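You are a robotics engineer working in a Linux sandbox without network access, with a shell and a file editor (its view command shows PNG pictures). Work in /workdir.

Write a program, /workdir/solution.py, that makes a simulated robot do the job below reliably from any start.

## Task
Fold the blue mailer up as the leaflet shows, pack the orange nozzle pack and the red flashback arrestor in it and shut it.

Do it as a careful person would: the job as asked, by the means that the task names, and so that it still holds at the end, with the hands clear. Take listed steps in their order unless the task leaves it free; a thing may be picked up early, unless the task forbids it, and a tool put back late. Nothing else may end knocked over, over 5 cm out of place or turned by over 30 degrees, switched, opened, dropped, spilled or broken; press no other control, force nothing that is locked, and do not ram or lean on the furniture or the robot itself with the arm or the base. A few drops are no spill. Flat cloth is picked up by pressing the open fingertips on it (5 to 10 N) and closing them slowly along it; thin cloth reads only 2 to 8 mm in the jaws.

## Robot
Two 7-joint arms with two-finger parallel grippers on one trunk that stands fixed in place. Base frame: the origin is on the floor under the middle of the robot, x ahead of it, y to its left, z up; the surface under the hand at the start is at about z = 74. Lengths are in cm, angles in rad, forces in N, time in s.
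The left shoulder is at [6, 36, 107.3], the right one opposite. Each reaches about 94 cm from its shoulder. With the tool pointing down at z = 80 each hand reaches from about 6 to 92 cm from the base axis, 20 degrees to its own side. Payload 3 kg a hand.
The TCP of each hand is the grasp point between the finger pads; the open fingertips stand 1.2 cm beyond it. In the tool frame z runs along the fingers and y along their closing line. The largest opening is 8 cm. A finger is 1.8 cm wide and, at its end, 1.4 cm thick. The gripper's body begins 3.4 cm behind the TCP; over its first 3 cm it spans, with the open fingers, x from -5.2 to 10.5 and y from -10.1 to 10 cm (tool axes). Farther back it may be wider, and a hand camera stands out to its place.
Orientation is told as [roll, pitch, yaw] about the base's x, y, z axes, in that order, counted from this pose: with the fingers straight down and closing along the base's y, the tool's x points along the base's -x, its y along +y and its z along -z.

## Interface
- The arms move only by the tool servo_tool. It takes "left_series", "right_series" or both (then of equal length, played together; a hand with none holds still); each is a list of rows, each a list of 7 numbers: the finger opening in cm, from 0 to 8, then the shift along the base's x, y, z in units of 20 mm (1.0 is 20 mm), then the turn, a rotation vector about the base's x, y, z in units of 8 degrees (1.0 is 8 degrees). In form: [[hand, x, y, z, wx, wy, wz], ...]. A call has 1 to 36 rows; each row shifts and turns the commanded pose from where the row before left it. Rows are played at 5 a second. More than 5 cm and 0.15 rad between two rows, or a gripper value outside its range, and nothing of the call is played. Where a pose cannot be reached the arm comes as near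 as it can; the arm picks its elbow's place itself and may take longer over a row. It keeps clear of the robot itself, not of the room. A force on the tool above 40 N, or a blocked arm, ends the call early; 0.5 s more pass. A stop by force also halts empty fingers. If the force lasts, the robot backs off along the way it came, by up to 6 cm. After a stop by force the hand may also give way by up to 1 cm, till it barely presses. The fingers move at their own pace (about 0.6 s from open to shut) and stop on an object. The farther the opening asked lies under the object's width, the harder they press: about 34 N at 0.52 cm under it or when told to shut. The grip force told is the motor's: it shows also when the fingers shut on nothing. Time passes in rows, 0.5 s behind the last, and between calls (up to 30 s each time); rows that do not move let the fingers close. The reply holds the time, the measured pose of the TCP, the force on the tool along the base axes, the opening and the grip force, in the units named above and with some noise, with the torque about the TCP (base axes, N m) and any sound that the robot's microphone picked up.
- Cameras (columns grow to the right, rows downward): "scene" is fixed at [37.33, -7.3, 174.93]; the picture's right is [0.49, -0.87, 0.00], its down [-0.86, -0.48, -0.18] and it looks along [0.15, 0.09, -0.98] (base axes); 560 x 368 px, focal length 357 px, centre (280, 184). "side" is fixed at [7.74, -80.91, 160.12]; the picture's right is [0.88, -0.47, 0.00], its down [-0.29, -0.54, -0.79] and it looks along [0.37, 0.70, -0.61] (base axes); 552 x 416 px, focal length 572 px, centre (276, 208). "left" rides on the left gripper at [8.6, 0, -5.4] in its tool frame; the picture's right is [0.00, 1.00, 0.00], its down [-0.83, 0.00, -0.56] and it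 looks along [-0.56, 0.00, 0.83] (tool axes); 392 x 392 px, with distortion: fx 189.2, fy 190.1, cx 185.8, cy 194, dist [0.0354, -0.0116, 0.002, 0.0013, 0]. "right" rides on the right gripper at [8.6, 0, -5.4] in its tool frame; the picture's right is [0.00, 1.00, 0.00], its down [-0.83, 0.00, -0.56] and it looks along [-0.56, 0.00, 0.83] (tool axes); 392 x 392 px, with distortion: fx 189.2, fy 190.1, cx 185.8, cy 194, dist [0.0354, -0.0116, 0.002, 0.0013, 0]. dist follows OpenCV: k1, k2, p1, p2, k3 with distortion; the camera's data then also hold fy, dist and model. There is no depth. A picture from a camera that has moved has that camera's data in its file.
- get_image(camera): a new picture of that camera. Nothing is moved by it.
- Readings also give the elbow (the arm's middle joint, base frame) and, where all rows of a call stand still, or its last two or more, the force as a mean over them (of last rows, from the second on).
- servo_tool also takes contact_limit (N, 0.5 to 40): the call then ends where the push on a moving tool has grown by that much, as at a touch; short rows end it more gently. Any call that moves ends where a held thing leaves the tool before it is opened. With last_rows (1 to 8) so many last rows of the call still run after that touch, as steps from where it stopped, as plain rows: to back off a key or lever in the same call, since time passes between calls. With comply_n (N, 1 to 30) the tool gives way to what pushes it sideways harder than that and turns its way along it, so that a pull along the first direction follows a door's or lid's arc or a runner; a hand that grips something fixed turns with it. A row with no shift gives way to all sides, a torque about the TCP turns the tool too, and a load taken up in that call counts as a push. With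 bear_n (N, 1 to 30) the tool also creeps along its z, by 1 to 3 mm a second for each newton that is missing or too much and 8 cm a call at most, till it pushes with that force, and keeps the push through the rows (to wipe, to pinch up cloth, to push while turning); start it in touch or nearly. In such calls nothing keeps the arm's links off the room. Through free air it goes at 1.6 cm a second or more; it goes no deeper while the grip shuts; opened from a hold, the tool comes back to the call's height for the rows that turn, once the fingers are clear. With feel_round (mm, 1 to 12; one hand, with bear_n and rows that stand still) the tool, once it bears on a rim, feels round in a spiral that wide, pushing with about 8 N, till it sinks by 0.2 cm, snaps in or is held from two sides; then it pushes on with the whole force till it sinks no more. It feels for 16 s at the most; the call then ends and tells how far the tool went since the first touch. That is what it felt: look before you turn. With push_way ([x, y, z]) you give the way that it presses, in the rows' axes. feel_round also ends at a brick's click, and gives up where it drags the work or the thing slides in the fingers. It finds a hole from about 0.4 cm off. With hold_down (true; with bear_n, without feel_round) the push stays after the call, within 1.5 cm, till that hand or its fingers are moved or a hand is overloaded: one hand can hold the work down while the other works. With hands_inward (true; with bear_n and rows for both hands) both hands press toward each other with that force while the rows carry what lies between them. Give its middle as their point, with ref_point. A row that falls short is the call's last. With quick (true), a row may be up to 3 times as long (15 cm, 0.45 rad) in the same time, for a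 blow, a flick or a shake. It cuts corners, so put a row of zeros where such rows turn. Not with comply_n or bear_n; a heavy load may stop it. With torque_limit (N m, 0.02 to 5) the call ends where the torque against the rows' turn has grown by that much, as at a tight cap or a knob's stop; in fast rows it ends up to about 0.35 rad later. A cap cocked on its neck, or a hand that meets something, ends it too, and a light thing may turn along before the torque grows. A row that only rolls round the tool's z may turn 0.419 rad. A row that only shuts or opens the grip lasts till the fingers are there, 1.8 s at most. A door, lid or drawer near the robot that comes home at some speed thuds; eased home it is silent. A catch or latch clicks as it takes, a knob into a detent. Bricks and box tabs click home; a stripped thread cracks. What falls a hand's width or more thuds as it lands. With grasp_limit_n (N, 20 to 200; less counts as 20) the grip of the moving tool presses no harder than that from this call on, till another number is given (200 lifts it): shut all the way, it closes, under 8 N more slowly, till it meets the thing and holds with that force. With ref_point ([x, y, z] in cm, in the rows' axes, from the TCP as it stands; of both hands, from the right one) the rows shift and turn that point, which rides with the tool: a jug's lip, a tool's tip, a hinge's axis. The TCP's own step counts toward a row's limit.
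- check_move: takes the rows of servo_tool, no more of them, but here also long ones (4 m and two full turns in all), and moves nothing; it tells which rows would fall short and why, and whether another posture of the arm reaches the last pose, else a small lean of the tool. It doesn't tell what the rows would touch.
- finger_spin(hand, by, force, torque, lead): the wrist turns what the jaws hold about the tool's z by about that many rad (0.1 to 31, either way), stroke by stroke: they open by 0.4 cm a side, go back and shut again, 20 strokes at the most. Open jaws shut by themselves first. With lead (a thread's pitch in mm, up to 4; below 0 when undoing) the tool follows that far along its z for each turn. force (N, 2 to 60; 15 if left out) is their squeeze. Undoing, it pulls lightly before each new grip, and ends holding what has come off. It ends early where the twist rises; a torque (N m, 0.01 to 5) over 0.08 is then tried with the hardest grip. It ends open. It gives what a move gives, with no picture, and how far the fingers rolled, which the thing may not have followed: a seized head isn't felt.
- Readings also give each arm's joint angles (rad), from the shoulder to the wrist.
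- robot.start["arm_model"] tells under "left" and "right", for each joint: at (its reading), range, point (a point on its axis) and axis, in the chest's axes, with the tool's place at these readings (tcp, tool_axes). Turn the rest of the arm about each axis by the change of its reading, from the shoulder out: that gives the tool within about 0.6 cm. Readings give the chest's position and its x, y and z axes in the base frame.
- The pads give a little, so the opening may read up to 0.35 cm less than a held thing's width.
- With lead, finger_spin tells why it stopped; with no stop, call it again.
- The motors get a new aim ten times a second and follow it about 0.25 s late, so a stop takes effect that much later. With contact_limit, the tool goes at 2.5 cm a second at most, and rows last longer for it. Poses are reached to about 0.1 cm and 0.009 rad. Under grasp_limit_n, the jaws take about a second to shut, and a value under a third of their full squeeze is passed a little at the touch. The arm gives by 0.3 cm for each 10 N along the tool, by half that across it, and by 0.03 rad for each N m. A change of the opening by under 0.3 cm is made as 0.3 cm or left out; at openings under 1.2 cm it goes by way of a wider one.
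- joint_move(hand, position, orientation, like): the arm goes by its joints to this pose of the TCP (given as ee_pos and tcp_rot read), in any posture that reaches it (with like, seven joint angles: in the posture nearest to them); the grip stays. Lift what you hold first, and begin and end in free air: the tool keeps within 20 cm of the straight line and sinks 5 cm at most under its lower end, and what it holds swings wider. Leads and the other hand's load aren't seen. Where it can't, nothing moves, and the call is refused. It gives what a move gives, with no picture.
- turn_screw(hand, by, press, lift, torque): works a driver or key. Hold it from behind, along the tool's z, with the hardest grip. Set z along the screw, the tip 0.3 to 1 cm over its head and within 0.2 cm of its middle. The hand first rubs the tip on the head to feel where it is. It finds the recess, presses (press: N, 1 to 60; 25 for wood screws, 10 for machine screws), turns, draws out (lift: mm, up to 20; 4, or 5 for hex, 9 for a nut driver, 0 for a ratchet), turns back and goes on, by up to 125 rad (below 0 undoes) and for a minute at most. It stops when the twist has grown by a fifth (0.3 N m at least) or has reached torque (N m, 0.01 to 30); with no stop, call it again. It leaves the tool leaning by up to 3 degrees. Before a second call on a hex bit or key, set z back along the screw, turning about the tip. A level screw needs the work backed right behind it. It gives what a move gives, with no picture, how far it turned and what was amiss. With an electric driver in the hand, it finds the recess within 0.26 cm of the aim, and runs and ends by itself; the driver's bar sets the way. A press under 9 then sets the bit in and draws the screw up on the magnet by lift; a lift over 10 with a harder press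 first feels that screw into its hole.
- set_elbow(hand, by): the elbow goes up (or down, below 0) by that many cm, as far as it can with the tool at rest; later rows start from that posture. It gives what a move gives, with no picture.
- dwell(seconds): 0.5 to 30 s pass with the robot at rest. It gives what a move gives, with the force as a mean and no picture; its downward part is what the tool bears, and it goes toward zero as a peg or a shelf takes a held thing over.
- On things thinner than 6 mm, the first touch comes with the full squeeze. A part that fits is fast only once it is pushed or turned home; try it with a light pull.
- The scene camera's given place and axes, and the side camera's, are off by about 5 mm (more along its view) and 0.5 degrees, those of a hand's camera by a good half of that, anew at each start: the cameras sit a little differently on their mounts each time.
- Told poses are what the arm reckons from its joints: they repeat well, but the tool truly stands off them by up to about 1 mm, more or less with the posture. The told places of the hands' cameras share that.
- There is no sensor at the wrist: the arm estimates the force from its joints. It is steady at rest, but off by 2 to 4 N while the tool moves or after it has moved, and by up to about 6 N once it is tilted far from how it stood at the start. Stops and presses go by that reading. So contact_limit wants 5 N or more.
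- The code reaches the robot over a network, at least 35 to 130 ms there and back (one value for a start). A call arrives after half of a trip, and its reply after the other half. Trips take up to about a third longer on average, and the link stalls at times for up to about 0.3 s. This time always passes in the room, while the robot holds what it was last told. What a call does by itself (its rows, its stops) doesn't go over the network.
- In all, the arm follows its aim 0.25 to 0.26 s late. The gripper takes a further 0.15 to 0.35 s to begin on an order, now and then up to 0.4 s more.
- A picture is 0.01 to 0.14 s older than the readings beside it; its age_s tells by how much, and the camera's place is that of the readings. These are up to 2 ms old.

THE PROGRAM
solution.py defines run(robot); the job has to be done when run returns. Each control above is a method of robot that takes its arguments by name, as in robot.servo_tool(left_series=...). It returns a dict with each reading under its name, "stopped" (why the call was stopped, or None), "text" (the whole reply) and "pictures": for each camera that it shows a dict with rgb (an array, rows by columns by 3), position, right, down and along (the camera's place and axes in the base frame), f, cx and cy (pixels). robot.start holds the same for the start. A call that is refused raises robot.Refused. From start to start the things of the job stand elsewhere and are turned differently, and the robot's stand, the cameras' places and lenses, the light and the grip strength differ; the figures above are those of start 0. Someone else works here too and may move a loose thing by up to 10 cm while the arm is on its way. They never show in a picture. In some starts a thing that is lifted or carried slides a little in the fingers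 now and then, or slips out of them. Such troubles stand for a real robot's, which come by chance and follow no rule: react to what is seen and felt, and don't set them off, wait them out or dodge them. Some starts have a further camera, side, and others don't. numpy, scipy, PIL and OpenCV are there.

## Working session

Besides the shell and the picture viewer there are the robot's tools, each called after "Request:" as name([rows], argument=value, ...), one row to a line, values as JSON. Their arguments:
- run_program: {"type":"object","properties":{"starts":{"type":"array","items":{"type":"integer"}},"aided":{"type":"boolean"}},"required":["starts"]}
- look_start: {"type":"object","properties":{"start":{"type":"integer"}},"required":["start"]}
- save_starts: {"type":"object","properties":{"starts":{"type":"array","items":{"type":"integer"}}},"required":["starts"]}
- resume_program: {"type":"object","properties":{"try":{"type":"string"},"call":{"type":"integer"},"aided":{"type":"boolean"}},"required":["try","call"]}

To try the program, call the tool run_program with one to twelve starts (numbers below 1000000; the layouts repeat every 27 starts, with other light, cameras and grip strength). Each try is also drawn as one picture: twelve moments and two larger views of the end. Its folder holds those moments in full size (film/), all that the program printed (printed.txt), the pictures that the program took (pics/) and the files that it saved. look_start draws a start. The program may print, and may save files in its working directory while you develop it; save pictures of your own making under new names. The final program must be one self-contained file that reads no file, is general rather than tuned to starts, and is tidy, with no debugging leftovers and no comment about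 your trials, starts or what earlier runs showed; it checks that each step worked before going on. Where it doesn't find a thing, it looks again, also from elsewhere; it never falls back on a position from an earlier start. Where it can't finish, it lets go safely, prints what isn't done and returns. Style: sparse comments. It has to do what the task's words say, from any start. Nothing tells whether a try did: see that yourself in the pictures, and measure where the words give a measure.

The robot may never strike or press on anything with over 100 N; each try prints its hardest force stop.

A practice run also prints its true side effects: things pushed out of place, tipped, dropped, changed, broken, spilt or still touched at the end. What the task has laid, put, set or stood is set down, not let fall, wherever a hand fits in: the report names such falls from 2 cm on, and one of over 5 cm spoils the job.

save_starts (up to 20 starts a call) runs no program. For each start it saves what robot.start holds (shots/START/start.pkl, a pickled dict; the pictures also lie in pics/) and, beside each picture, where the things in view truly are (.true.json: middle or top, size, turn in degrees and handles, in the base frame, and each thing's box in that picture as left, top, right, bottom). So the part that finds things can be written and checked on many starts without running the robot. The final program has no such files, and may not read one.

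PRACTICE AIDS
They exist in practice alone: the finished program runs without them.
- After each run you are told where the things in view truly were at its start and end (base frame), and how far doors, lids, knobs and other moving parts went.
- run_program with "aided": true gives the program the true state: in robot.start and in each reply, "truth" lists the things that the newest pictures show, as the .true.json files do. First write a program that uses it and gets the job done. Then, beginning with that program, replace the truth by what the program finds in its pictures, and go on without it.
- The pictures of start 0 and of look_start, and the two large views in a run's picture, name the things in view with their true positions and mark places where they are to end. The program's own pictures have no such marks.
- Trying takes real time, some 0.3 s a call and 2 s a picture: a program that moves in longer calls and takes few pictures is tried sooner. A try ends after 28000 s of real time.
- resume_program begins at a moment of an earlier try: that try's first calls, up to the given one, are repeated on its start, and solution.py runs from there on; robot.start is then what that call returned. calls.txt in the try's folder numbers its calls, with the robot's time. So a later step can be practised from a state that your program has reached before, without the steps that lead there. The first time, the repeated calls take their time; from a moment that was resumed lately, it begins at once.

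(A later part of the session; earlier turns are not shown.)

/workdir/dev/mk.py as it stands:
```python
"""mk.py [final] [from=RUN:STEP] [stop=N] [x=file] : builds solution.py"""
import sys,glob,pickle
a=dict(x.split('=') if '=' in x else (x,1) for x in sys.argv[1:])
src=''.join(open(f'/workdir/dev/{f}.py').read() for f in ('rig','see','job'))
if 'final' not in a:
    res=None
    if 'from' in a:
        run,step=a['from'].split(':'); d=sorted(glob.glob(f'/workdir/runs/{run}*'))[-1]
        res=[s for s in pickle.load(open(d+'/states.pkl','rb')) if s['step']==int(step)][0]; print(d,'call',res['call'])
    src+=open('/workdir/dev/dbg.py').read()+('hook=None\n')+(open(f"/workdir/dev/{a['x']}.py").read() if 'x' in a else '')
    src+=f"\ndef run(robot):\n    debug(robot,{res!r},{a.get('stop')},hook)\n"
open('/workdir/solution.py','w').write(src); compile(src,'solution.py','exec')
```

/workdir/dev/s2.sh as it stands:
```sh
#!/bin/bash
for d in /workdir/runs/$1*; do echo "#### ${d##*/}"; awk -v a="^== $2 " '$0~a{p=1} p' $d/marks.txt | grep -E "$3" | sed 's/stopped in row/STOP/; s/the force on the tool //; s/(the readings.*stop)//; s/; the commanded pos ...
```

```bash
cd /workdir; for d in runs/080*; do echo "## $d"; awk '/^== 1/{exit} /^== 0/{p=1;next} p' $d/marks.txt | grep -E "prime|TROUBLE|square|look:" | sed 's/NOTE stopped in row/STOP/; s/the force on the tool //; s/(the readings.*commande//; s/share.*yaw[-+0-9.]*//' | cut -c1-130; done
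```

```text
## runs/080_start1002
[26] prime_back_wall:735 @47.2,8.1,-0.1 y1
[27] prime_back_wall:736 STOP 2 (right hand): passed its limit at 40 N  @46.8,7.9,-0.1 y1
   look:596  B0(-0) Lid0(0)
[44] prime_back_wall:736 B=32 Lid=51 lW=6
[45] prime_back_wall:737 B=8 lW=1
   look:596  B9(8) Lid30(30)
## runs/080_start1010
[27] prime_back_wall:736 Lid=12
   look:596  B0(-0) Lid12(12)
[42] prime_back_wall:736 B=30 Lid=52 lW=6 @52.3,8.2,0.2 y1 t2
[43] prime_back_wall:737 B=7 lW=1 @52.3,8.2,-0.1 y1
   look:596  B7(7) Lid29(28)
## runs/080_start172
[16] prime_back_wall:736 B=33 Lid=50 lW=6 @52.2,-1.9,0.0 y0
[17] prime_back_wall:737 B=8 lW=1
   look:596  B8(8) Lid29(29)
## runs/080_start195
[15] prime_back_wall:735 @57.2,3.1,-0.1 y1
[16] prime_back_wall:736 B=32 Lid=52 lW=6
[17] prime_back_wall:737 B=8 lW=1
   look:596  B9(8) Lid30(30)
## runs/080_start196
[27] prime_back_wall:736 B=32 Lid=51 lW=6
[28] prime_back_wall:737 B=8 lW=1
   look:596  B9(8) Lid28(28)
## runs/080_start208
[27] prime_back_wall:736 Lid=11
   look:596  B-0(-0) Lid11(11)
[42] prime_back_wall:736 B=39 Lid=43 lW=6
[43] prime_back_wall:737 B=11 lW=1
   look:596  B12(11) Lid29(29)
## runs/080_start211
[15] prime_back_wall:735 STOP 19 (right hand): passed its limit at 40 N (the readings are from after the stop); the command
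[17] prime_back_wall:735 @57.4,0.1,-0.1 y1
[18] prime_back_wall:736 B=31 Lid=52 lW=5
[19] prime_back_wall:737 B=8 lW=1
   look:596  B8(8) Lid29(28)
## runs/080_start213
[26] prime_back_wall:735 @57.2,13.0,-0.1 y1
[27] prime_back_wall:736 Lid=11
   look:596  B-0(-0) Lid12(11)
[42] prime_back_wall:736 B=37 Lid=46 lW=5
[43] prime_back_wall:737 B=10 lW=1
   look:596  B10(10) Lid30(30)
```

```bash
cd /workdir; for d in runs/080_start208 runs/080_start172; do echo "## $d"; awk '/^== 1/{p=1} p' $d/marks.txt | sed 's/NOTE stopped in row/STOP/; s/the force on the tool //; s/(the readings.*commande//; s/share.*yaw[-+0-9.]*//' | grep -v has_moved | cut -c1-150; done
```

```text
## runs/080_start208
== 1 fold the back wall up call 47 clock 111 real 192
[56] scoop_lid:763 B=45 Lid=37 lW=11
[57] pinch:665 STOP 1 (right hand): passed its limit at 40 N  g0.26/7.96 B=48 Lid=22 lW=-1 @46.8,-4.5,0.1 y3 t2
[58] pinch:665 g0.26/7.96 B=51
[59] pinch:665 g0.26/7.96 B=54 Lid=17
[60] back_wall:775 STOP 15 (left hand): passed its limit at 43 N  B=80 lW=-4 @45.4,-4.7,0.0 y5
TROUBLE back_wall:775 stopped in row 15 (left hand): passed its limit at 43 N d pose is now the measured one
[62] retreat:712 B=74 Lid=20 lW=1
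[63] draw_back:653 B=36 Lid=15
   look:596  B36(36) Lid50(50) F1(1)
[77] square_up:701 STOP 17 (left hand): passed its limit at 40 N  @48.8,-1.9,-0.1 y1
TROUBLE square_up:701 stopped in row 17 (left hand): passed its limit at 40 N d pose is now the measured one
   look:596  B33(33) Lid47(47) F0(1)
[91] scoop_lid:763 B=58 Lid=17
[92] pinch:665 g0.26/7.96 B=68 Lid=4
[93] back_wall:775 B=130 Lid=-34
[94] back_wall:779 B=159 Lid=-64 lBe=-70 lW=-1 rBe=-70
[95] back_wall:780 lBe=-73 rBe=-73
[96] back_wall:782 B=83 Lid=-23 lBe=-41 rBe=-41
[100] tilt:788 F=60 Lid=-62 @45.9,-1.8,5.3 y1 t60
[102] tilt:788 F=30 Lid=-34 @48.1,-1.8,3.1 y1 t30
[104] tilt:788 B=91 Lid=-31 @49.8,-1.8,0.0 y1
   look:596  B89(90) Lid58(58) F29(30)
== end call 110 clock 247 real 488 F=30 B=90 Lid=-32 T=-0 lFe=0 lBe=-41 lO=1 lT=0 lI=-0 lW=-1 rFe=0 rBe=-41 rO=1 rT=0 rI=-0 rW=-0
## runs/080_start172
== 1 fold the back wall up call 21 clock 47 real 97
[30] scoop_lid:763 B=40 Lid=44 lW=12
[31] pinch:665 g0.72/7.99 B=48 Lid=34
[32] back_wall:775 B=136 Lid=-42 lW=-1
[33] back_wall:779 B=158 Lid=-62 lBe=-66 rBe=-66
[34] back_wall:780 lBe=-70 rBe=-70
[35] back_wall:782 B=83 Lid=-24 lBe=-39 rBe=-39
[36] lift_off:649 @52.6,-1.9,0.0 y1
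[37] hold_down:641 B=86
[38] hold_down:645 Lid=-27
[39] tilt:788 F=62 B=83 Lid=-63 @49.5,-2.0,5.4 y1 t62
[41] tilt:788 F=32 Lid=-37 @51.8,-1.9,3.3 y1 t33
[43] tilt:788 B=90 Lid=-30 @53.2,-2.0,0.0 y1
   look:596  B88(89) Lid60(59) F31(32) lBe-43(-39) rBe-43(-39)
[58] pinch:665 g0.28/7.99
[59] back_wall:775 B=133 Lid=-38
[60] back_wall:779 B=159 Lid=-64 lBe=-72 rBe=-72
[62] back_wall:782 B=83 Lid=-23 lBe=-41 rBe=-41
[63] lift_off:649 @53.6,-2.1,-0.1 y1
[64] back_wall:796 Lid=-30
   look:596  B84(85) Lid55(55) F31(32) lBe-45(-41)
[75] square_up:701 @53.9,-1.1,-0.1 y0
   look:596  B84(84) Lid53(53) F31(32) lBe-45(-41)
[88] pinch:665 g0.28/8.00
[89] back_wall:775 B=133 Lid=-37
[90] back_wall:779 B=159 Lid=-63 lBe=-71 rBe=-71
[92] back_wall:782 B=84 Lid=-24 lBe=-41 rBe=-41
[94] back_wall:796 Lid=-30
   look:596  B84(84) Lid55(55) F31(32) lBe-44(-41)
== end call 98 clock 230 real 508 F=32 B=84 Lid=-30 T=-0 lFe=0 lBe=-41 lO=1 lT=0 lI=-0 lW=-0 rFe=0 rBe=-41 rO=1 rT=-0 rI=-0 rW=0
```

```bash
cd /workdir; python3 dev/mk.py final; python3 -m pyflakes solution.py 2>&1 | head; wc -l solution.py
```

```text
python3.13: No module named pyflakes
1232 solution.py
```

Request:
run_program(starts=[1012,1013,1014,1015,1016,1017,1018,1019,1020,1021,1022,1023])

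```text
start 1012: the program ran to its end; ended at 718 s after 289 calls; force stops 0; side effects: none; picture: runs/081_start1012/film.png
truly, at the start (base frame, cm): blue mailer middle [52.5, 8.0, 74.1], turned -90.0 degrees; orange nozzle pack middle [58.2, 45.4, 74.9], turned -33.0 degrees; blue mailer inside top [52.9, 8.0, 74.3], turned -90.0 degrees; red flashback arrestor middle [62.9, -29.1, 75.0], turned -24.0 degrees; blue mailer right wall top middle [52.5, -8.5, 74.1], turned to 0.0 degrees (shut 90.0, open 0.0); blue mailer right outer wall middle [52.5, -5.0, 74.1], turned to 0.0 degrees (shut 90.0, open 0.0); blue mailer right front ear middle [43.3, -4.2, 74.1], turned to -0.0 degrees (shut 90.0, open 0.0); blue mailer right inner wall middle [52.5, -11.9, 74.1], turned to 0.0 degrees (shut 90.0, open 0.0); blue mailer right back ear middle [61.7, -4.2, 74.1], turned to 0.0 degrees (shut 90.0, open 0.0); blue mailer front wall middle [43.2, 8.0, 74.1], turned to 0.0 degrees (shut 90.0, open 0.0); blue mailer left inner wall middle [52.5, 27.9, 74.1], turned to 0.0 degrees (shut 90.0, open 0.0); blue mailer back wall middle [61.8, 8.0, 74.1], turned to -0.0 degrees (shut 90.0, open 0.0); blue mailer left wall top middle [52.5, 24.5, 74.1], turned to 0.0 degrees (shut 90.0, open 0.0); blue mailer right lid wing middle [71.0, -3.0, 74.1], turned to 0.0 degrees (shut 90.0, open 0.0); blue mailer left outer wall middle [52.5, 21.0, 74.1], turned to 0.0 degrees (shut 90.0, open 0.0); blue mailer left back ear middle [61.7, 20.3, 74.1], turned to 0.0 degrees (shut 90.0, open 0.0)
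truly, at the end (base frame, cm): blue mailer middle [52.2, 8.9, 74.1], turned -91.0 degrees; orange nozzle pack middle [52.5, 12.7, 75.2], turned 0.0 degrees; blue mailer inside top [52.6, 8.9, 74.3], turned -91.0 degrees; red flashback arrestor middle [52.5, 5.0, 75.3], turned -2.0 degrees; blue mailer right wall top middle [52.1, -0.6, 80.5], turned to 86.4 degrees (shut 90.0, open 0.0); blue mailer left wall top middle [52.3, 18.4, 80.5], turned to 87.2 degrees (shut 90.0, open 0.0); blue mailer right front ear middle [48.6, -0.6, 77.2], turned to 89.6 degrees (shut 90.0, open 0.0); blue mailer left front ear middle [48.9, 18.4, 77.2], turned to 89.5 degrees (shut 90.0, open 0.0); blue mailer right lid wing middle [52.1, 0.7, 78.1], turned to 103.1 degrees (shut 90.0, open 0.0); blue mailer right outer wall middle [52.1, -1.0, 77.3], turned to 89.6 degrees (shut 90.0, open 0.0); blue mailer left lid wing middle [52.3, 17.1, 78.1], turned to 103.2 degrees (shut 90.0, open 0.0); blue mailer right inner wall middle [52.1, -0.2, 77.4], turned to 93.0 degrees (shut 90.0, open 0.0); blue mailer left outer wall middle [52.3, 18.7, 77.3], turned to 89.6 degrees (shut 90.0, open 0.0); blue mailer left inner wall middle [52.3, 18.0, 77.4], turned to 92.1 degrees (shut 90.0, open 0.0); blue mailer right back ear middle [55.4, -0.7, 77.1], turned to 89.6 degrees (shut 90.0, open 0.0); blue mailer left back ear middle [55.6, 18.4, 77.1], turned to 89.6 degrees (shut 90.0, open 0.0)
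truly, parts that move: blue mailer right wall top turns from 90 (shut) to 0 (open) degrees: 0 at the start, -0.5 to 99.4 on the way, 86.4 at the end; blue mailer right outer wall turns from 90 (shut) to 0 (open) degrees: 0 at the start, 0 to 90.5 on the way, 89.6 at the end; blue mailer right front ear turns from 90 (shut) to 0 (open) degrees: -0 at the start, -12.8 to 166.3 on the way, 89.6 at the end; blue mailer right inner wall turns from 90 (shut) to 0 (open) degrees: 0 at the start, 0 to 117.3 on the way, 93 at the end; blue mailer right back ear turns from 90 (shut) to 0 (open) degrees: 0 at the start, -78.9 to 164.2 on the way, 89.6 at the end; blue mailer front wall turns from 90 (shut) to 0 (open) degrees: 0 at the start, 0 to 141 on the way, 89.4 at the end; blue mailer left inner wall turns from 90 (shut) to 0 (open) degrees: 0 at the start, 0 to 115.1 on the way, 92.1 at the end; blue mailer back wall turns from 90 (shut) to 0 (open) degrees: -0 at the start, -0 to 161.5 on the way, 90.9 at the end

start 1013: the program ran to its end; ended at 640 s after 275 calls; force stops 0; side effects: none; picture: runs/081_start1013/film.png
truly, at the start (base frame, cm): blue mailer middle [57.5, 8.0, 74.1], turned -90.0 degrees; orange nozzle pack middle [67.6, 44.5, 74.9], turned 163.0 degrees; blue mailer inside top [57.9, 8.0, 74.3], turned -90.0 degrees; red flashback arrestor middle [66.4, -25.0, 75.0], turned -104.0 degrees; blue mailer left inner wall middle [57.5, 27.9, 74.1], turned to 0.0 degrees (shut 90.0, open 0.0); blue mailer left wall top middle [57.5, 24.5, 74.1], turned to 0.0 degrees (shut 90.0, open 0.0); blue mailer right inner wall middle [57.5, -11.9, 74.1], turned to 0.0 degrees (shut 90.0, open 0.0); blue mailer left outer wall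 middle [57.5, 21.0, 74.1], turned to 0.0 degrees (shut 90.0, open 0.0); blue mailer right wall top middle [57.5, -8.5, 74.1], turned to 0.0 degrees (shut 90.0, open 0.0); blue mailer left front ear middle [48.3, 20.2, 74.1], turned to -0.0 degrees (shut 90.0, open 0.0); blue mailer right outer wall middle [57.5, -5.0, 74.1], turned to 0.0 degrees (shut 90.0, open 0.0); blue mailer left back ear middle [66.7, 20.2, 74.1], turned to 0.0 degrees (shut 90.0, open 0.0); blue mailer right front ear middle [48.3, -4.2, 74.1], turned to -0.0 degrees (shut 90.0, open 0.0); blue mailer right back ear middle [66.7, -4.2, 74.1], turned to 0.0 degrees (shut 90.0, open 0.0); blue mailer front wall middle [48.2, 8.0, 74.1], turned to 0.0 degrees (shut 90.0, open 0.0); blue mailer left lid wing middle [76.0, 19.0, 74.1], turned to 0.0 degrees (shut 90.0, open 0.0)
truly, at the end (base frame, cm): blue mailer middle [57.8, 8.0, 74.1], turned -89.0 degrees; orange nozzle pack middle [58.1, 11.9, 75.2], turned -178.0 degrees; blue mailer inside top [58.2, 8.0, 74.3], turned -89.0 degrees; red flashback arrestor middle [57.4, 4.2, 75.3], turned -180.0 degrees; blue mailer right wall top middle [58.0, -1.5, 80.5], turned to 88.0 degrees (shut 90.0, open 0.0); blue mailer left wall top middle [57.6, 17.5, 80.5], turned to 87.6 degrees (shut 90.0, open 0.0); blue mailer right front ear middle [54.6, -1.6, 77.2], turned to 89.5 degrees (shut 90.0, open 0.0); blue mailer left front ear middle [54.2, 17.4, 77.2], turned to 89.5 degrees (shut 90.0, open 0.0); blue mailer right lid wing middle [58.0, -0.2, 78.1], turned to 103.1 degrees (shut 90.0, open 0.0); blue mailer right outer wall middle [58.0, -1.9, 77.3], turned to 89.6 degrees (shut 90.0, open 0.0); blue mailer left lid wing middle [57.7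, 16.2, 78.1], turned to 103.2 degrees (shut 90.0, open 0.0); blue mailer left outer wall middle [57.6, 17.8, 77.3], turned to 89.6 degrees (shut 90.0, open 0.0); blue mailer right inner wall middle [58.0, -1.1, 77.4], turned to 91.4 degrees (shut 90.0, open 0.0); blue mailer left inner wall middle [57.6, 17.1, 77.4], turned to 91.8 degrees (shut 90.0, open 0.0); blue mailer left back ear middle [61.0, 17.6, 77.1], turned to 89.6 degrees (shut 90.0, open 0.0); blue mailer right back ear middle [61.3, -1.5, 77.1], turned to 89.6 degrees (shut 90.0, open 0.0)
truly, parts that move: blue mailer left inner wall turns from 90 (shut) to 0 (open) degrees: 0 at the start, 0 to 114 on the way, 91.8 at the end; blue mailer left wall top turns from 90 (shut) to 0 (open) degrees: 0 at the start, -0.4 to 98.6 on the way, 87.6 at the end; blue mailer right inner wall turns from 90 (shut) to 0 (open) degrees: 0 at the start, 0 to 109.2 on the way, 91.4 at the end; blue mailer left outer wall turns from 90 (shut) to 0 (open) degrees: 0 at the start, 0 to 90.7 on the way, 89.6 at the end; blue mailer right wall top turns from 90 (shut) to 0 (open) degrees: 0 at the start, -0.4 to 99.2 on the way, 88 at the end; blue mailer left front ear turns from 90 (shut) to 0 (open) degrees: -0 at the start, -11.4 to 165.5 on the way, 89.5 at the end; blue mailer right outer wall turns from 90 (shut) to 0 (open) degrees: 0 at the start, 0 to 90.5 on the way, 89.6 at the end; blue mailer left back ear turns from 90 (shut) to 0 (open) degrees: 0 at the start, -78.9 to 167.3 on the way, 89.6 at the end

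start 1014: the program ran to its end; ended at 637 s after 267 calls; force stops 0; side effects: none; picture: runs/081_start1014/film.png
truly, at the start (base frame, cm): blue mailer middle [52.5, 3.0, 74.1], turned -90.0 degrees; orange nozzle pack middle [62.2, 40.4, 74.9], turned -94.0 degrees; blue mailer inside top [52.9, 3.0, 74.3], turned -90.0 degrees; red flashback arrestor middle [63.3, -30.4, 75.0], turned 146.0 degrees; blue mailer right inner wall middle [52.5, -16.9, 74.1], turned to 0.0 degrees (shut 90.0, open 0.0); blue mailer right back ear middle [61.7, -9.2, 74.1], turned to 0.0 degrees (shut 90.0, open 0.0); blue mailer right wall top middle [52.5, -13.5, 74.1], turned to 0.0 degrees (shut 90.0, open 0.0); blue mailer right lid wing middle [71.0, -8.0, 74.1], turned to 0.0 degrees (shut 90.0, open 0.0); blue mailer right outer wall middle [52.5, -10.0, 74.1], turned to 0.0 degrees (shut 90.0, open 0.0); blue mailer right front ear middle [43.3, -9.2, 74.1], turned to -0.0 degrees (shut 90.0, open 0.0); blue mailer back wall middle [61.8, 3.0, 74.1], turned to -0.0 degrees (shut 90.0, open 0.0); blue mailer lid middle [70.9, 3.0, 74.1], turned to -0.0 degrees (shut 90.0, open 0.0); blue mailer left inner wall middle [52.5, 22.9, 74.1], turned to 0.0 degrees (shut 90.0, open 0.0); blue mailer left wall top middle [52.5, 19.5, 74.1], turned to 0.0 degrees (shut 90.0, open 0.0); blue mailer tuck flap middle [79.7, 3.0, 74.1], turned to -0.0 degrees (shut 90.0, open 0.0); blue mailer left outer wall middle [52.5, 16.0, 74.1], turned to 0.0 degrees (shut 90.0, open 0.0)
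truly, at the end (base frame, cm): blue mailer middle [54.2, 2.8, 74.1], turned -87.0 degrees; orange nozzle pack middle [54.4, 6.6, 75.2], turned -175.0 degrees; blue mailer inside top [54.6, 2.8, 74.3], turned -87.0 degrees; red flashback arrestor middle [53.8, -1.2, 75.3], turned -178.0 degrees; blue mailer left wall top middle [53.7, 12.3, 80.5], turned to 88.7 degrees (shut 90.0, open 0.0); blue mailer right wall top middle [54.7, -6.7, 80.5], turned to 88.0 degrees (shut 90.0, open 0.0); blue mailer right front ear middle [51.2, -6.9, 77.2], turned to 89.6 degrees (shut 90.0, open 0.0); blue mailer left front ear middle [50.3, 12.1, 77.2], turned to 89.5 degrees (shut 90.0, open 0.0); blue mailer left outer wall middle [53.7, 12.7, 77.3], turned to 89.6 degrees (shut 90.0, open 0.0); blue mailer left lid wing middle [53.8, 11.0, 78.1], turned to 103.2 degrees (shut 90.0, open 0.0); blue mailer right lid wing middle [54.6, -5.4, 78.1], turned to 103.0 degrees (shut 90.0, open 0.0); blue mailer right outer wall middle [54.7, -7.0, 77.3], turned to 89.6 degrees (shut 90.0, open 0.0); blue mailer left inner wall middle [53.7, 11.9, 77.4], turned to 90.7 degrees (shut 90.0, open 0.0); blue mailer right inner wall middle [54.6, -6.3, 77.4], turned to 91.4 degrees (shut 90.0, open 0.0); blue mailer left back ear middle [57.1, 12.5, 77.1], turned to 89.6 degrees (shut 90.0, open 0.0); blue mailer right back ear middle [58.0, -6.5, 77.1], turned to 89.6 degrees (shut 90.0, open 0.0)
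truly, parts that move: blue mailer right inner wall turns from 90 (shut) to 0 (open) degrees: 0 at the start, 0 to 111.3 on the way, 91.4 at the end; blue mailer right back ear turns from 90 (shut) to 0 (open) degrees: 0 at the start, -78.9 to 164.3 on the way, 89.6 at the end; blue mailer right wall top turns from 90 (shut) to 0 (open) degrees: 0 at the start, -0.4 to 99.3 on the way, 88 at the end; blue mailer right lid wing turns from 90 (shut) to 0 (open) degrees: 0 at the start, -0.6 to 172 on the way, 103 at the end; blue mailer right outer wall turns from 90 (shut) to 0 (open) degrees: 0 at the start, 0 to 90.5 on the way, 89.6 at the end; blue mailer right front ear turns from 90 (shut) to 0 (open) degrees: -0 at the start, -13.3 to 165.9 on the way, 89.6 at the end; blue mailer back wall turns from 90 (shut) to 0 (open) degrees: -0 at the start, -0 to 161.5 on the way, 90.7 at the end; blue mailer lid turns from 90 (shut) to 0 (open) degrees: -0 at the start, -67.1 to 90.4 on the way, 90.4 at the end

start 1015: the program ran to its end; ended at 768 s after 329 calls; force stops 1, the hardest at 40 N; side effects: none; picture: runs/081_start1015/film.png
truly, at the start (base frame, cm): blue mailer middle [47.5, 8.0, 74.1], turned -90.0 degrees; orange nozzle pack middle [54.0, 41.2, 74.9], turned -80.0 degrees; blue mailer inside top [47.9, 8.0, 74.3], turned -90.0 degrees; red flashback arrestor middle [55.1, -21.2, 75.0], turned 40.0 degrees; blue mailer right lid wing middle [66.0, -3.0, 74.1], turned to 0.0 degrees (shut 90.0, open 0.0); blue mailer right back ear middle [56.7, -4.2, 74.1], turned to 0.0 degrees (shut 90.0, open 0.0); blue mailer left inner wall middle [47.5, 27.9, 74.1], turned to 0.0 degrees (shut 90.0, open 0.0); blue mailer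 left wall top middle [47.5, 24.5, 74.1], turned to 0.0 degrees (shut 90.0, open 0.0); blue mailer lid middle [65.9, 8.0, 74.1], turned to -0.0 degrees (shut 90.0, open 0.0); blue mailer right inner wall middle [47.5, -11.9, 74.1], turned to 0.0 degrees (shut 90.0, open 0.0); blue mailer right wall top middle [47.5, -8.5, 74.1], turned to 0.0 degrees (shut 90.0, open 0.0); blue mailer tuck flap middle [74.7, 8.0, 74.1], turned to -0.0 degrees (shut 90.0, open 0.0); blue mailer right outer wall middle [47.5, -5.0, 74.1], turned to 0.0 degrees (shut 90.0, open 0.0); blue mailer left outer wall middle [47.5, 21.0, 74.1], turned to 0.0 degrees (shut 90.0, open 0.0); blue mailer back wall middle [56.8, 8.0, 74.1], turned to -0.0 degrees (shut 90.0, open 0.0); blue mailer left back ear middle [56.7, 20.3, 74.1], turned to 0.0 degrees (shut 90.0, open 0.0)
truly, at the end (base frame, cm): blue mailer middle [50.4, 8.5, 74.1], turned -92.0 degrees; orange nozzle pack middle [51.1, 12.5, 75.2], turned -2.0 degrees; blue mailer inside top [50.8, 8.5, 74.3], turned -92.0 degrees; red flashback arrestor middle [50.9, 4.6, 75.3], turned -4.0 degrees; blue mailer left wall top middle [50.8, 18.0, 80.5], turned to 89.1 degrees (shut 90.0, open 0.0); blue mailer right wall top middle [50.0, -1.0, 80.5], turned to 87.6 degrees (shut 90.0, open 0.0); blue mailer left outer wall middle [50.8, 18.3, 77.3], turned to 89.6 degrees (shut 90.0, open 0.0); blue mailer right outer wall middle [50.0, -1.4, 77.3], turned to 89.6 degrees (shut 90.0, open 0.0); blue mailer left lid wing middle [50.8, 16.6, 78.0], turned to 103.2 degrees (shut 90.0, open 0.0); blue mailer left inner wall middle [50.8, 17.6, 77.4], turned to 90.2 degrees (shut 90.0, open 0.0); blue mailer left back ear middle [54.2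, 17.8, 77.1], turned to 89.6 degrees (shut 90.0, open 0.0); blue mailer right back ear middle [53.4, -1.2, 77.1], turned to 89.6 degrees (shut 90.0, open 0.0); blue mailer right lid wing middle [50.1, 0.3, 78.0], turned to 103.1 degrees (shut 90.0, open 0.0); blue mailer right inner wall middle [50.0, -0.7, 77.4], turned to 91.8 degrees (shut 90.0, open 0.0); blue mailer left front ear middle [47.4, 18.1, 77.2], turned to 89.5 degrees (shut 90.0, open 0.0); blue mailer right front ear middle [46.6, -0.9, 77.2], turned to 89.5 degrees (shut 90.0, open 0.0)
truly, parts that move: blue mailer right lid wing turns from 90 (shut) to 0 (open) degrees: 0 at the start, -0.1 to 172 on the way, 103.1 at the end; blue mailer right back ear turns from 90 (shut) to 0 (open) degrees: 0 at the start, -77.3 to 164.4 on the way, 89.6 at the end; blue mailer left inner wall turns from 90 (shut) to 0 (open) degrees: 0 at the start, -0.1 to 109.9 on the way, 90.2 at the end; blue mailer left wall top turns from 90 (shut) to 0 (open) degrees: 0 at the start, -0.6 to 97.7 on the way, 89.1 at the end; blue mailer lid turns from 90 (shut) to 0 (open) degrees: -0 at the start, -65.7 to 90.9 on the way, 90.9 at the end; blue mailer right inner wall turns from 90 (shut) to 0 (open) degrees: 0 at the start, 0 to 114.4 on the way, 91.8 at the end; blue mailer right wall top turns from 90 (shut) to 0 (open) degrees: 0 at the start, -0.5 to 99.2 on the way, 87.6 at the end; blue mailer tuck flap turns from 90 (shut) to 0 (open) degrees: -0 at the start, -6.6 to 112.5 on the way, 88.7 at the end

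start 1016: the program ran to its end; ended at 674 s after 271 calls; force stops 0; side effects: none; picture: runs/081_start1016/film.png
truly, at the start (base frame, cm): blue mailer middle [52.5, -2.0, 74.1], turned -90.0 degrees; orange nozzle pack middle [56.9, 33.8, 74.9], turned 147.0 degrees; blue mailer inside top [52.9, -2.0, 74.3], turned -90.0 degrees; red flashback arrestor middle [60.2, -34.4, 75.0], turned 78.0 degrees; blue mailer left inner wall middle [52.5, 17.9, 74.1], turned to 0.0 degrees (shut 90.0, open 0.0); blue mailer left back ear middle [61.7, 10.3, 74.1], turned to 0.0 degrees (shut 90.0, open 0.0); blue mailer left wall top middle [52.5, 14.5, 74.1], turned to 0.0 degrees (shut 90.0, open 0.0); blue mailer right inner wall middle [52.5, -21.9, 74.1], turned to 0.0 degrees (shut 90.0, open 0.0); blue mailer left outer wall middle [52.5, 11.0, 74.1], turned to 0.0 degrees (shut 90.0, open 0.0); blue mailer left lid wing middle [71.0, 9.1, 74.1], turned to 0.0 degrees (shut 90.0, open 0.0); blue mailer right wall top middle [52.5, -18.5, 74.1], turned to 0.0 degrees (shut 90.0, open 0.0); blue mailer right back ear middle [61.7, -14.2, 74.1], turned to 0.0 degrees (shut 90.0, open 0.0); blue mailer right outer wall middle [52.5, -15.0, 74.1], turned to 0.0 degrees (shut 90.0, open 0.0); blue mailer left front ear middle [43.3, 10.3, 74.1], turned to -0.0 degrees (shut 90.0, open 0.0); blue mailer back wall middle [61.8, -2.0, 74.1], turned to -0.0 degrees (shut 90.0, open 0.0); blue mailer right lid wing middle [71.0, -13.0, 74.1], turned to 0.0 degrees (shut 90.0, open 0.0)
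truly, at the end (base frame, cm): blue mailer middle [53.9, -2.0, 74.1], turned -88.0 degrees; orange nozzle pack middle [54.0, 1.9, 75.2], turned -176.0 degrees; blue mailer inside top [54.3, -2.0, 74.3], turned -88.0 degrees; blue mailer left wall top middle [53.5, 7.5, 80.5], turned to 85.6 degrees (shut 90.0, open 0.0); blue mailer right wall top middle [54.3, -11.5, 80.5], turned to 87.1 degrees (shut 90.0, open 0.0); blue mailer right front ear middle [50.9, -11.6, 77.2], turned to 89.5 degrees (shut 90.0, open 0.0); blue mailer left front ear middle [50.1, 7.4, 77.2], turned to 89.5 degrees (shut 90.0, open 0.0); blue mailer left lid wing middle [53.6, 6.2, 78.1], turned to 103.2 degrees (shut 90.0, open 0.0); blue mailer right lid wing middle [54.2, -10.1, 78.1], turned to 103.0 degrees (shut 90.0, open 0.0); blue mailer left outer wall middle [53.5, 7.9, 77.3], turned to 89.6 degrees (shut 90.0, open 0.0); blue mailer right outer wall middle [54.3, -11.8, 77.3], turned to 89.6 degrees (shut 90.0, open 0.0); blue mailer left inner wall middle [53.6, 7.2, 77.4], turned to 93.7 degrees (shut 90.0, open 0.0); blue mailer right inner wall middle [54.3, -11.1, 77.4], turned to 92.3 degrees (shut 90.0, open 0.0); blue mailer left back ear middle [56.9, 7.7, 77.1], turned to 89.6 degrees (shut 90.0, open 0.0); blue mailer right back ear middle [57.7, -11.3, 77.1], turned to 89.6 degrees (shut 90.0, open 0.0); blue mailer lid middle [54.0, -2.0, 80.4], turned to 89.6 degrees (shut 90.0, open 0.0)
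truly, parts that move: blue mailer left inner wall turns from 90 (shut) to 0 (open) degrees: 0 at the start, 0 to 107.9 on the way, 93.7 at the end; blue mailer left back ear turns from 90 (shut) to 0 (open) degrees: 0 at the start, -78.9 to 164.9 on the way, 89.6 at the end; blue mailer left wall top turns from 90 (shut) to 0 (open) degrees: 0 at the start, -0.4 to 98.4 on the way, 85.6 at the end; blue mailer right inner wall turns from 90 (shut) to 0 (open) degrees: 0 at the start, 0 to 107.5 on the way, 92.3 at the end; blue mailer left outer wall turns from 90 (shut) to 0 (open) degrees: 0 at the start, 0 to 90.7 on the way, 89.6 at the end; blue mailer left lid wing turns from 90 (shut) to 0 (open) degrees: 0 at the start, -3.2 to 172 on the way, 103.2 at the end; blue mailer right wall top turns from 90 (shut) to 0 (open) degrees: 0 at the start, -0.4 to 99.2 on the way, 87.1 at the end; blue mailer right back ear turns from 90 (shut) to 0 (open) degrees: 0 at the start, -78.9 to 164.8 on the way, 89.6 at the end

start 1017: the program ran to its end; ended at 642 s after 266 calls; force stops 0; side effects: none; picture: runs/081_start1017/film.png
truly, at the start (base frame, cm): blue mailer middle [52.5, 3.0, 74.1], turned -90.0 degrees; orange nozzle pack middle [58.1, 36.4, 74.9], turned -8.0 degrees; blue mailer inside top [52.9, 3.0, 74.3], turned -90.0 degrees; red flashback arrestor middle [63.4, -32.6, 75.0], turned -84.0 degrees; blue mailer right inner wall middle [52.5, -16.9, 74.1], turned to 0.0 degrees (shut 90.0, open 0.0); blue mailer right wall top middle [52.5, -13.5, 74.1], turned to 0.0 degrees (shut 90.0, open 0.0); blue mailer right back ear middle [61.7, -9.2, 74.1], turned to 0.0 degrees (shut 90.0, open 0.0); blue mailer right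 outer wall middle [52.5, -10.0, 74.1], turned to 0.0 degrees (shut 90.0, open 0.0); blue mailer right lid wing middle [71.0, -8.0, 74.1], turned to 0.0 degrees (shut 90.0, open 0.0); blue mailer right front ear middle [43.3, -9.2, 74.1], turned to -0.0 degrees (shut 90.0, open 0.0); blue mailer back wall middle [61.8, 3.0, 74.1], turned to -0.0 degrees (shut 90.0, open 0.0); blue mailer left inner wall middle [52.5, 22.9, 74.1], turned to 0.0 degrees (shut 90.0, open 0.0); blue mailer left wall top middle [52.5, 19.5, 74.1], turned to 0.0 degrees (shut 90.0, open 0.0); blue mailer left back ear middle [61.7, 15.3, 74.1], turned to 0.0 degrees (shut 90.0, open 0.0); blue mailer lid middle [70.9, 3.0, 74.1], turned to -0.0 degrees (shut 90.0, open 0.0); blue mailer left outer wall middle [52.5, 16.0, 74.1], turned to 0.0 degrees (shut 90.0, open 0.0)
truly, at the end (base frame, cm): blue mailer middle [54.0, 3.0, 74.1], turned -90.0 degrees; orange nozzle pack middle [54.3, 6.8, 75.2], turned 0.0 degrees; blue mailer inside top [54.4, 3.0, 74.3], turned -90.0 degrees; red flashback arrestor middle [54.4, -1.0, 75.3], turned -2.0 degrees; blue mailer left wall top middle [54.0, 12.5, 80.5], turned to 88.5 degrees (shut 90.0, open 0.0); blue mailer right wall top middle [54.0, -6.5, 80.5], turned to 87.5 degrees (shut 90.0, open 0.0); blue mailer left front ear middle [50.5, 12.5, 77.2], turned to 89.5 degrees (shut 90.0, open 0.0); blue mailer right front ear middle [50.6, -6.5, 77.2], turned to 89.5 degrees (shut 90.0, open 0.0); blue mailer left outer wall middle [54.0, 12.8, 77.3], turned to 89.6 degrees (shut 90.0, open 0.0); blue mailer right outer wall middle [54.0, -6.9, 77.3], turned to 89.6 degrees (shut 90.0, open 0.0); blue mailer left lid wing middle [54.0,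 11.1, 77.9], turned to 103.2 degrees (shut 90.0, open 0.0); blue mailer right lid wing middle [54.1, -5.2, 77.9], turned to 103.0 degrees (shut 90.0, open 0.0); blue mailer left inner wall middle [54.0, 12.1, 77.4], turned to 90.8 degrees (shut 90.0, open 0.0); blue mailer right inner wall middle [54.0, -6.2, 77.4], turned to 91.8 degrees (shut 90.0, open 0.0); blue mailer left back ear middle [57.3, 12.5, 77.1], turned to 89.6 degrees (shut 90.0, open 0.0); blue mailer right back ear middle [57.4, -6.5, 77.1], turned to 89.6 degrees (shut 90.0, open 0.0)
truly, parts that move: blue mailer right inner wall turns from 90 (shut) to 0 (open) degrees: 0 at the start, 0 to 100.3 on the way, 91.8 at the end; blue mailer right wall top turns from 90 (shut) to 0 (open) degrees: 0 at the start, -0.4 to 99.2 on the way, 87.5 at the end; blue mailer right back ear turns from 90 (shut) to 0 (open) degrees: 0 at the start, -78.8 to 163.7 on the way, 89.6 at the end; blue mailer right outer wall turns from 90 (shut) to 0 (open) degrees: 0 at the start, 0 to 90.5 on the way, 89.6 at the end; blue mailer right lid wing turns from 90 (shut) to 0 (open) degrees: 0 at the start, 0 to 172 on the way, 103 at the end; blue mailer right front ear turns from 90 (shut) to 0 (open) degrees: -0 at the start, -16.7 to 165.4 on the way, 89.5 at the end; blue mailer back wall turns from 90 (shut) to 0 (open) degrees: -0 at the start, -0 to 162 on the way, 90.8 at the end; blue mailer left inner wall turns from 90 (shut) to 0 (open) degrees: 0 at the start, 0 to 108.4 on the way, 90.8 at the end

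start 1018: the program ran to its end; ended at 762 s after 314 calls; force stops 1, the hardest at 40 N; side effects: none; picture: runs/081_start1018/film.png
truly, at the start (base frame, cm): blue mailer middle [48.4, -4.2, 74.1], turned -90.0 degrees; orange nozzle pack middle [55.2, 39.2, 74.9], turned -119.0 degrees; blue mailer inside top [48.8, -4.2, 74.3], turned -90.0 degrees; red flashback arrestor middle [55.1, -27.3, 75.0], turned -128.0 degrees; blue mailer left inner wall middle [48.3, 15.7, 74.1], turned to 0.0 degrees (shut 90.0, open 0.0); blue mailer left wall top middle [48.3, 12.2, 74.1], turned to 0.0 degrees (shut 90.0, open 0.0); blue mailer right back ear middle [57.6, -16.5, 74.1], turned to 0.0 degrees (shut 90.0, open 0.0); blue mailer right inner wall middle [48.4, -24.2, 74.1], turned to 0.0 degrees (shut 90.0, open 0.0); blue mailer right wall top middle [48.4, -20.7, 74.1], turned to 0.0 degrees (shut 90.0, open 0.0); blue mailer left outer wall middle [48.3, 8.8, 74.1], turned to 0.0 degrees (shut 90.0, open 0.0); blue mailer right outer wall middle [48.4, -17.2, 74.1], turned to 0.0 degrees (shut 90.0, open 0.0); blue mailer right lid wing middle [67.0, -15.2, 74.1], turned to 0.0 degrees (shut 90.0, open 0.0); blue mailer left front ear middle [39.2, 8.0, 74.1], turned to -0.0 degrees (shut 90.0, open 0.0); blue mailer left back ear middle [57.5, 8.0, 74.1], turned to 0.0 degrees (shut 90.0, open 0.0); blue mailer right front ear middle [39.2, -16.5, 74.1], turned to -0.0 degrees (shut 90.0, open 0.0); blue mailer back wall middle [57.7, -4.2, 74.1], turned to -0.0 degrees (shut 90.0, open 0.0)
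truly, at the end (base frame, cm): blue mailer middle [50.3, -0.5, 74.1], turned -92.0 degrees; orange nozzle pack middle [50.6, 3.4, 75.2], turned 179.0 degrees; blue mailer inside top [50.7, -0.5, 74.3], turned -92.0 degrees; red flashback arrestor middle [50.0, -4.2, 75.3], turned 178.0 degrees; blue mailer right wall top middle [50.0, -10.0, 80.5], turned to 88.9 degrees (shut 90.0, open 0.0); blue mailer left wall top middle [50.6, 9.0, 80.5], turned to 86.7 degrees (shut 90.0, open 0.0); blue mailer right front ear middle [46.6, -9.9, 77.2], turned to 89.5 degrees (shut 90.0, open 0.0); blue mailer left front ear middle [47.2, 9.1, 77.2], turned to 89.5 degrees (shut 90.0, open 0.0); blue mailer right outer wall middle [50.0, -10.3, 77.3], turned to 89.6 degrees (shut 90.0, open 0.0); blue mailer right lid wing middle [50.1, -8.6, 78.0], turned to 103.0 degrees (shut 90.0, open 0.0); blue mailer left outer wall middle [50.6, 9.4, 77.3], turned to 89.6 degrees (shut 90.0, open 0.0); blue mailer left lid wing middle [50.6, 7.7, 78.0], turned to 103.2 degrees (shut 90.0, open 0.0); blue mailer right inner wall middle [50.0, -9.6, 77.4], turned to 90.5 degrees (shut 90.0, open 0.0); blue mailer left inner wall middle [50.6, 8.7, 77.4], turned to 92.6 degrees (shut 90.0, open 0.0); blue mailer right back ear middle [53.4, -10.1, 77.1], turned to 89.6 degrees (shut 90.0, open 0.0); blue mailer left back ear middle [54.0, 8.9, 77.1], turned to 89.6 degrees (shut 90.0, open 0.0)
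truly, parts that move: blue mailer left inner wall turns from 90 (shut) to 0 (open) degrees: 0 at the start, 0 to 108.5 on the way, 92.6 at the end; blue mailer left wall top turns from 90 (shut) to 0 (open) degrees: 0 at the start, -0.5 to 98.4 on the way, 86.7 at the end; blue mailer right back ear turns from 90 (shut) to 0 (open) degrees: 0 at the start, -78.8 to 170.6 on the way, 89.6 at the end; blue mailer right inner wall turns from 90 (shut) to 0 (open) degrees: 0 at the start, 0 to 102.2 on the way, 90.5 at the end; blue mailer right wall top turns from 90 (shut) to 0 (open) degrees: 0 at the start, -0.5 to 99.2 on the way, 88.9 at the end; blue mailer left outer wall turns from 90 (shut) to 0 (open) degrees: 0 at the start, 0 to 90.6 on the way, 89.6 at the end; blue mailer right outer wall turns from 90 (shut) to 0 (open) degrees: 0 at the start, 0 to 90.5 on the way, 89.6 at the end; blue mailer right lid wing turns from 90 (shut) to 0 (open) degrees: 0 at the start, -0.1 to 172 on the way, 103 at the end

start 1019: the program ran to its end; ended at 722 s after 300 calls; force stops 1, the hardest at 40 N; side effects: none; picture: runs/081_start1019/film.png
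truly, at the start (base frame, cm): blue mailer middle [57.5, 8.0, 74.1], turned -90.0 degrees; orange nozzle pack middle [64.6, 45.7, 74.9], turned 86.0 degrees; blue mailer inside top [57.9, 8.0, 74.3], turned -90.0 degrees; red flashback arrestor middle [67.4, -21.1, 75.0], turned 42.0 degrees; blue mailer right inner wall middle [57.5, -11.9, 74.1], turned to 0.0 degrees (shut 90.0, open 0.0); blue mailer right wall top middle [57.5, -8.5, 74.1], turned to 0.0 degrees (shut 90.0, open 0.0); blue mailer right front ear middle [48.3, -4.2, 74.1], turned to -0.0 degrees (shut 90.0, open 0.0); blue mailer right outer wall middle [57.5, -5.0, 74.1], turned to 0.0 degrees (shut 90.0, open 0.0); blue mailer right back ear middle [66.7, -4.2, 74.1], turned to 0.0 degrees (shut 90.0, open 0.0); blue mailer left inner wall middle [57.5, 27.9, 74.1], turned to 0.0 degrees (shut 90.0, open 0.0); blue mailer front wall middle [48.2, 8.0, 74.1], turned to 0.0 degrees (shut 90.0, open 0.0); blue mailer left wall top middle [57.5, 24.5, 74.1], turned to 0.0 degrees (shut 90.0, open 0.0); blue mailer left outer wall middle [57.5, 21.0, 74.1], turned to 0.0 degrees (shut 90.0, open 0.0); blue mailer left front ear middle [48.3, 20.3, 74.1], turned to -0.0 degrees (shut 90.0, open 0.0); blue mailer back wall middle [66.8, 8.0, 74.1], turned to -0.0 degrees (shut 90.0, open 0.0); blue mailer left back ear middle [66.7, 20.3, 74.1], turned to 0.0 degrees (shut 90.0, open 0.0)
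truly, at the end (base frame, cm): blue mailer middle [57.3, 7.9, 74.1], turned -87.0 degrees; orange nozzle pack middle [57.2, 11.8, 75.2], turned 4.0 degrees; blue mailer inside top [57.7, 7.9, 74.3], turned -87.0 degrees; red flashback arrestor middle [57.6, 4.1, 75.3], turned 1.0 degrees; blue mailer right wall top middle [57.7, -1.6, 80.5], turned to 88.2 degrees (shut 90.0, open 0.0); blue mailer left wall top middle [56.8, 17.4, 80.5], turned to 85.3 degrees (shut 90.0, open 0.0); blue mailer right outer wall middle [57.7, -1.9, 77.3], turned to 89.6 degrees (shut 90.0, open 0.0); blue mailer left outer wall middle [56.8, 17.8, 77.3], turned to 89.6 degrees (shut 90.0, open 0.0); blue mailer right lid wing middle [57.6, -0.3, 78.2], turned to 103.0 degrees (shut 90.0, open 0.0); blue mailer left lid wing middle [56.8, 16.1, 78.2], turned to 103.2 degrees (shut 90.0, open 0.0); blue mailer left back ear middle [60.2, 17.6, 77.1], turned to 89.6 degrees (shut 90.0, open 0.0); blue mailer right inner wall middle [57.7, -1.2, 77.4], turned to 91.1 degrees (shut 90.0, open 0.0); blue mailer left inner wall middle [56.8, 17.0, 77.4], turned to 94.0 degrees (shut 90.0, open 0.0); blue mailer right back ear middle [61.1, -1.4, 77.1], turned to 89.6 degrees (shut 90.0, open 0.0); blue mailer right front ear middle [54.3, -1.8, 77.2], turned to 89.5 degrees (shut 90.0, open 0.0); blue mailer left front ear middle [53.4, 17.2, 77.2], turned to 89.5 degrees (shut 90.0, open 0.0)
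truly, parts that move: blue mailer right inner wall turns from 90 (shut) to 0 (open) degrees: 0 at the start, 0 to 101.7 on the way, 91.1 at the end; blue mailer right wall top turns from 90 (shut) to 0 (open) degrees: 0 at the start, -0.4 to 99.4 on the way, 88.2 at the end; blue mailer right front ear turns from 90 (shut) to 0 (open) degrees: -0 at the start, -12.5 to 165.7 on the way, 89.5 at the end; blue mailer right outer wall turns from 90 (shut) to 0 (open) degrees: 0 at the start, 0 to 90.5 on the way, 89.6 at the end; blue mailer right back ear turns from 90 (shut) to 0 (open) degrees: 0 at the start, -78.4 to 165 on the way, 89.6 at the end; blue mailer left inner wall turns from 90 (shut) to 0 (open) degrees: 0 at the start, 0 to 107.9 on the way, 94 at the end; blue mailer front wall turns from 90 (shut) to 0 (open) degrees: 0 at the start, 0 to 140.9 on the way, 89.4 at the end; blue mailer left wall top turns from 90 (shut) to 0 (open) degrees: 0 at the start, -0.4 to 97.4 on the way, 85.3 at the end

start 1020: the program ran to its end; ended at 659 s after 269 calls; force stops 0; side effects: none; picture: runs/081_start1020/film.png
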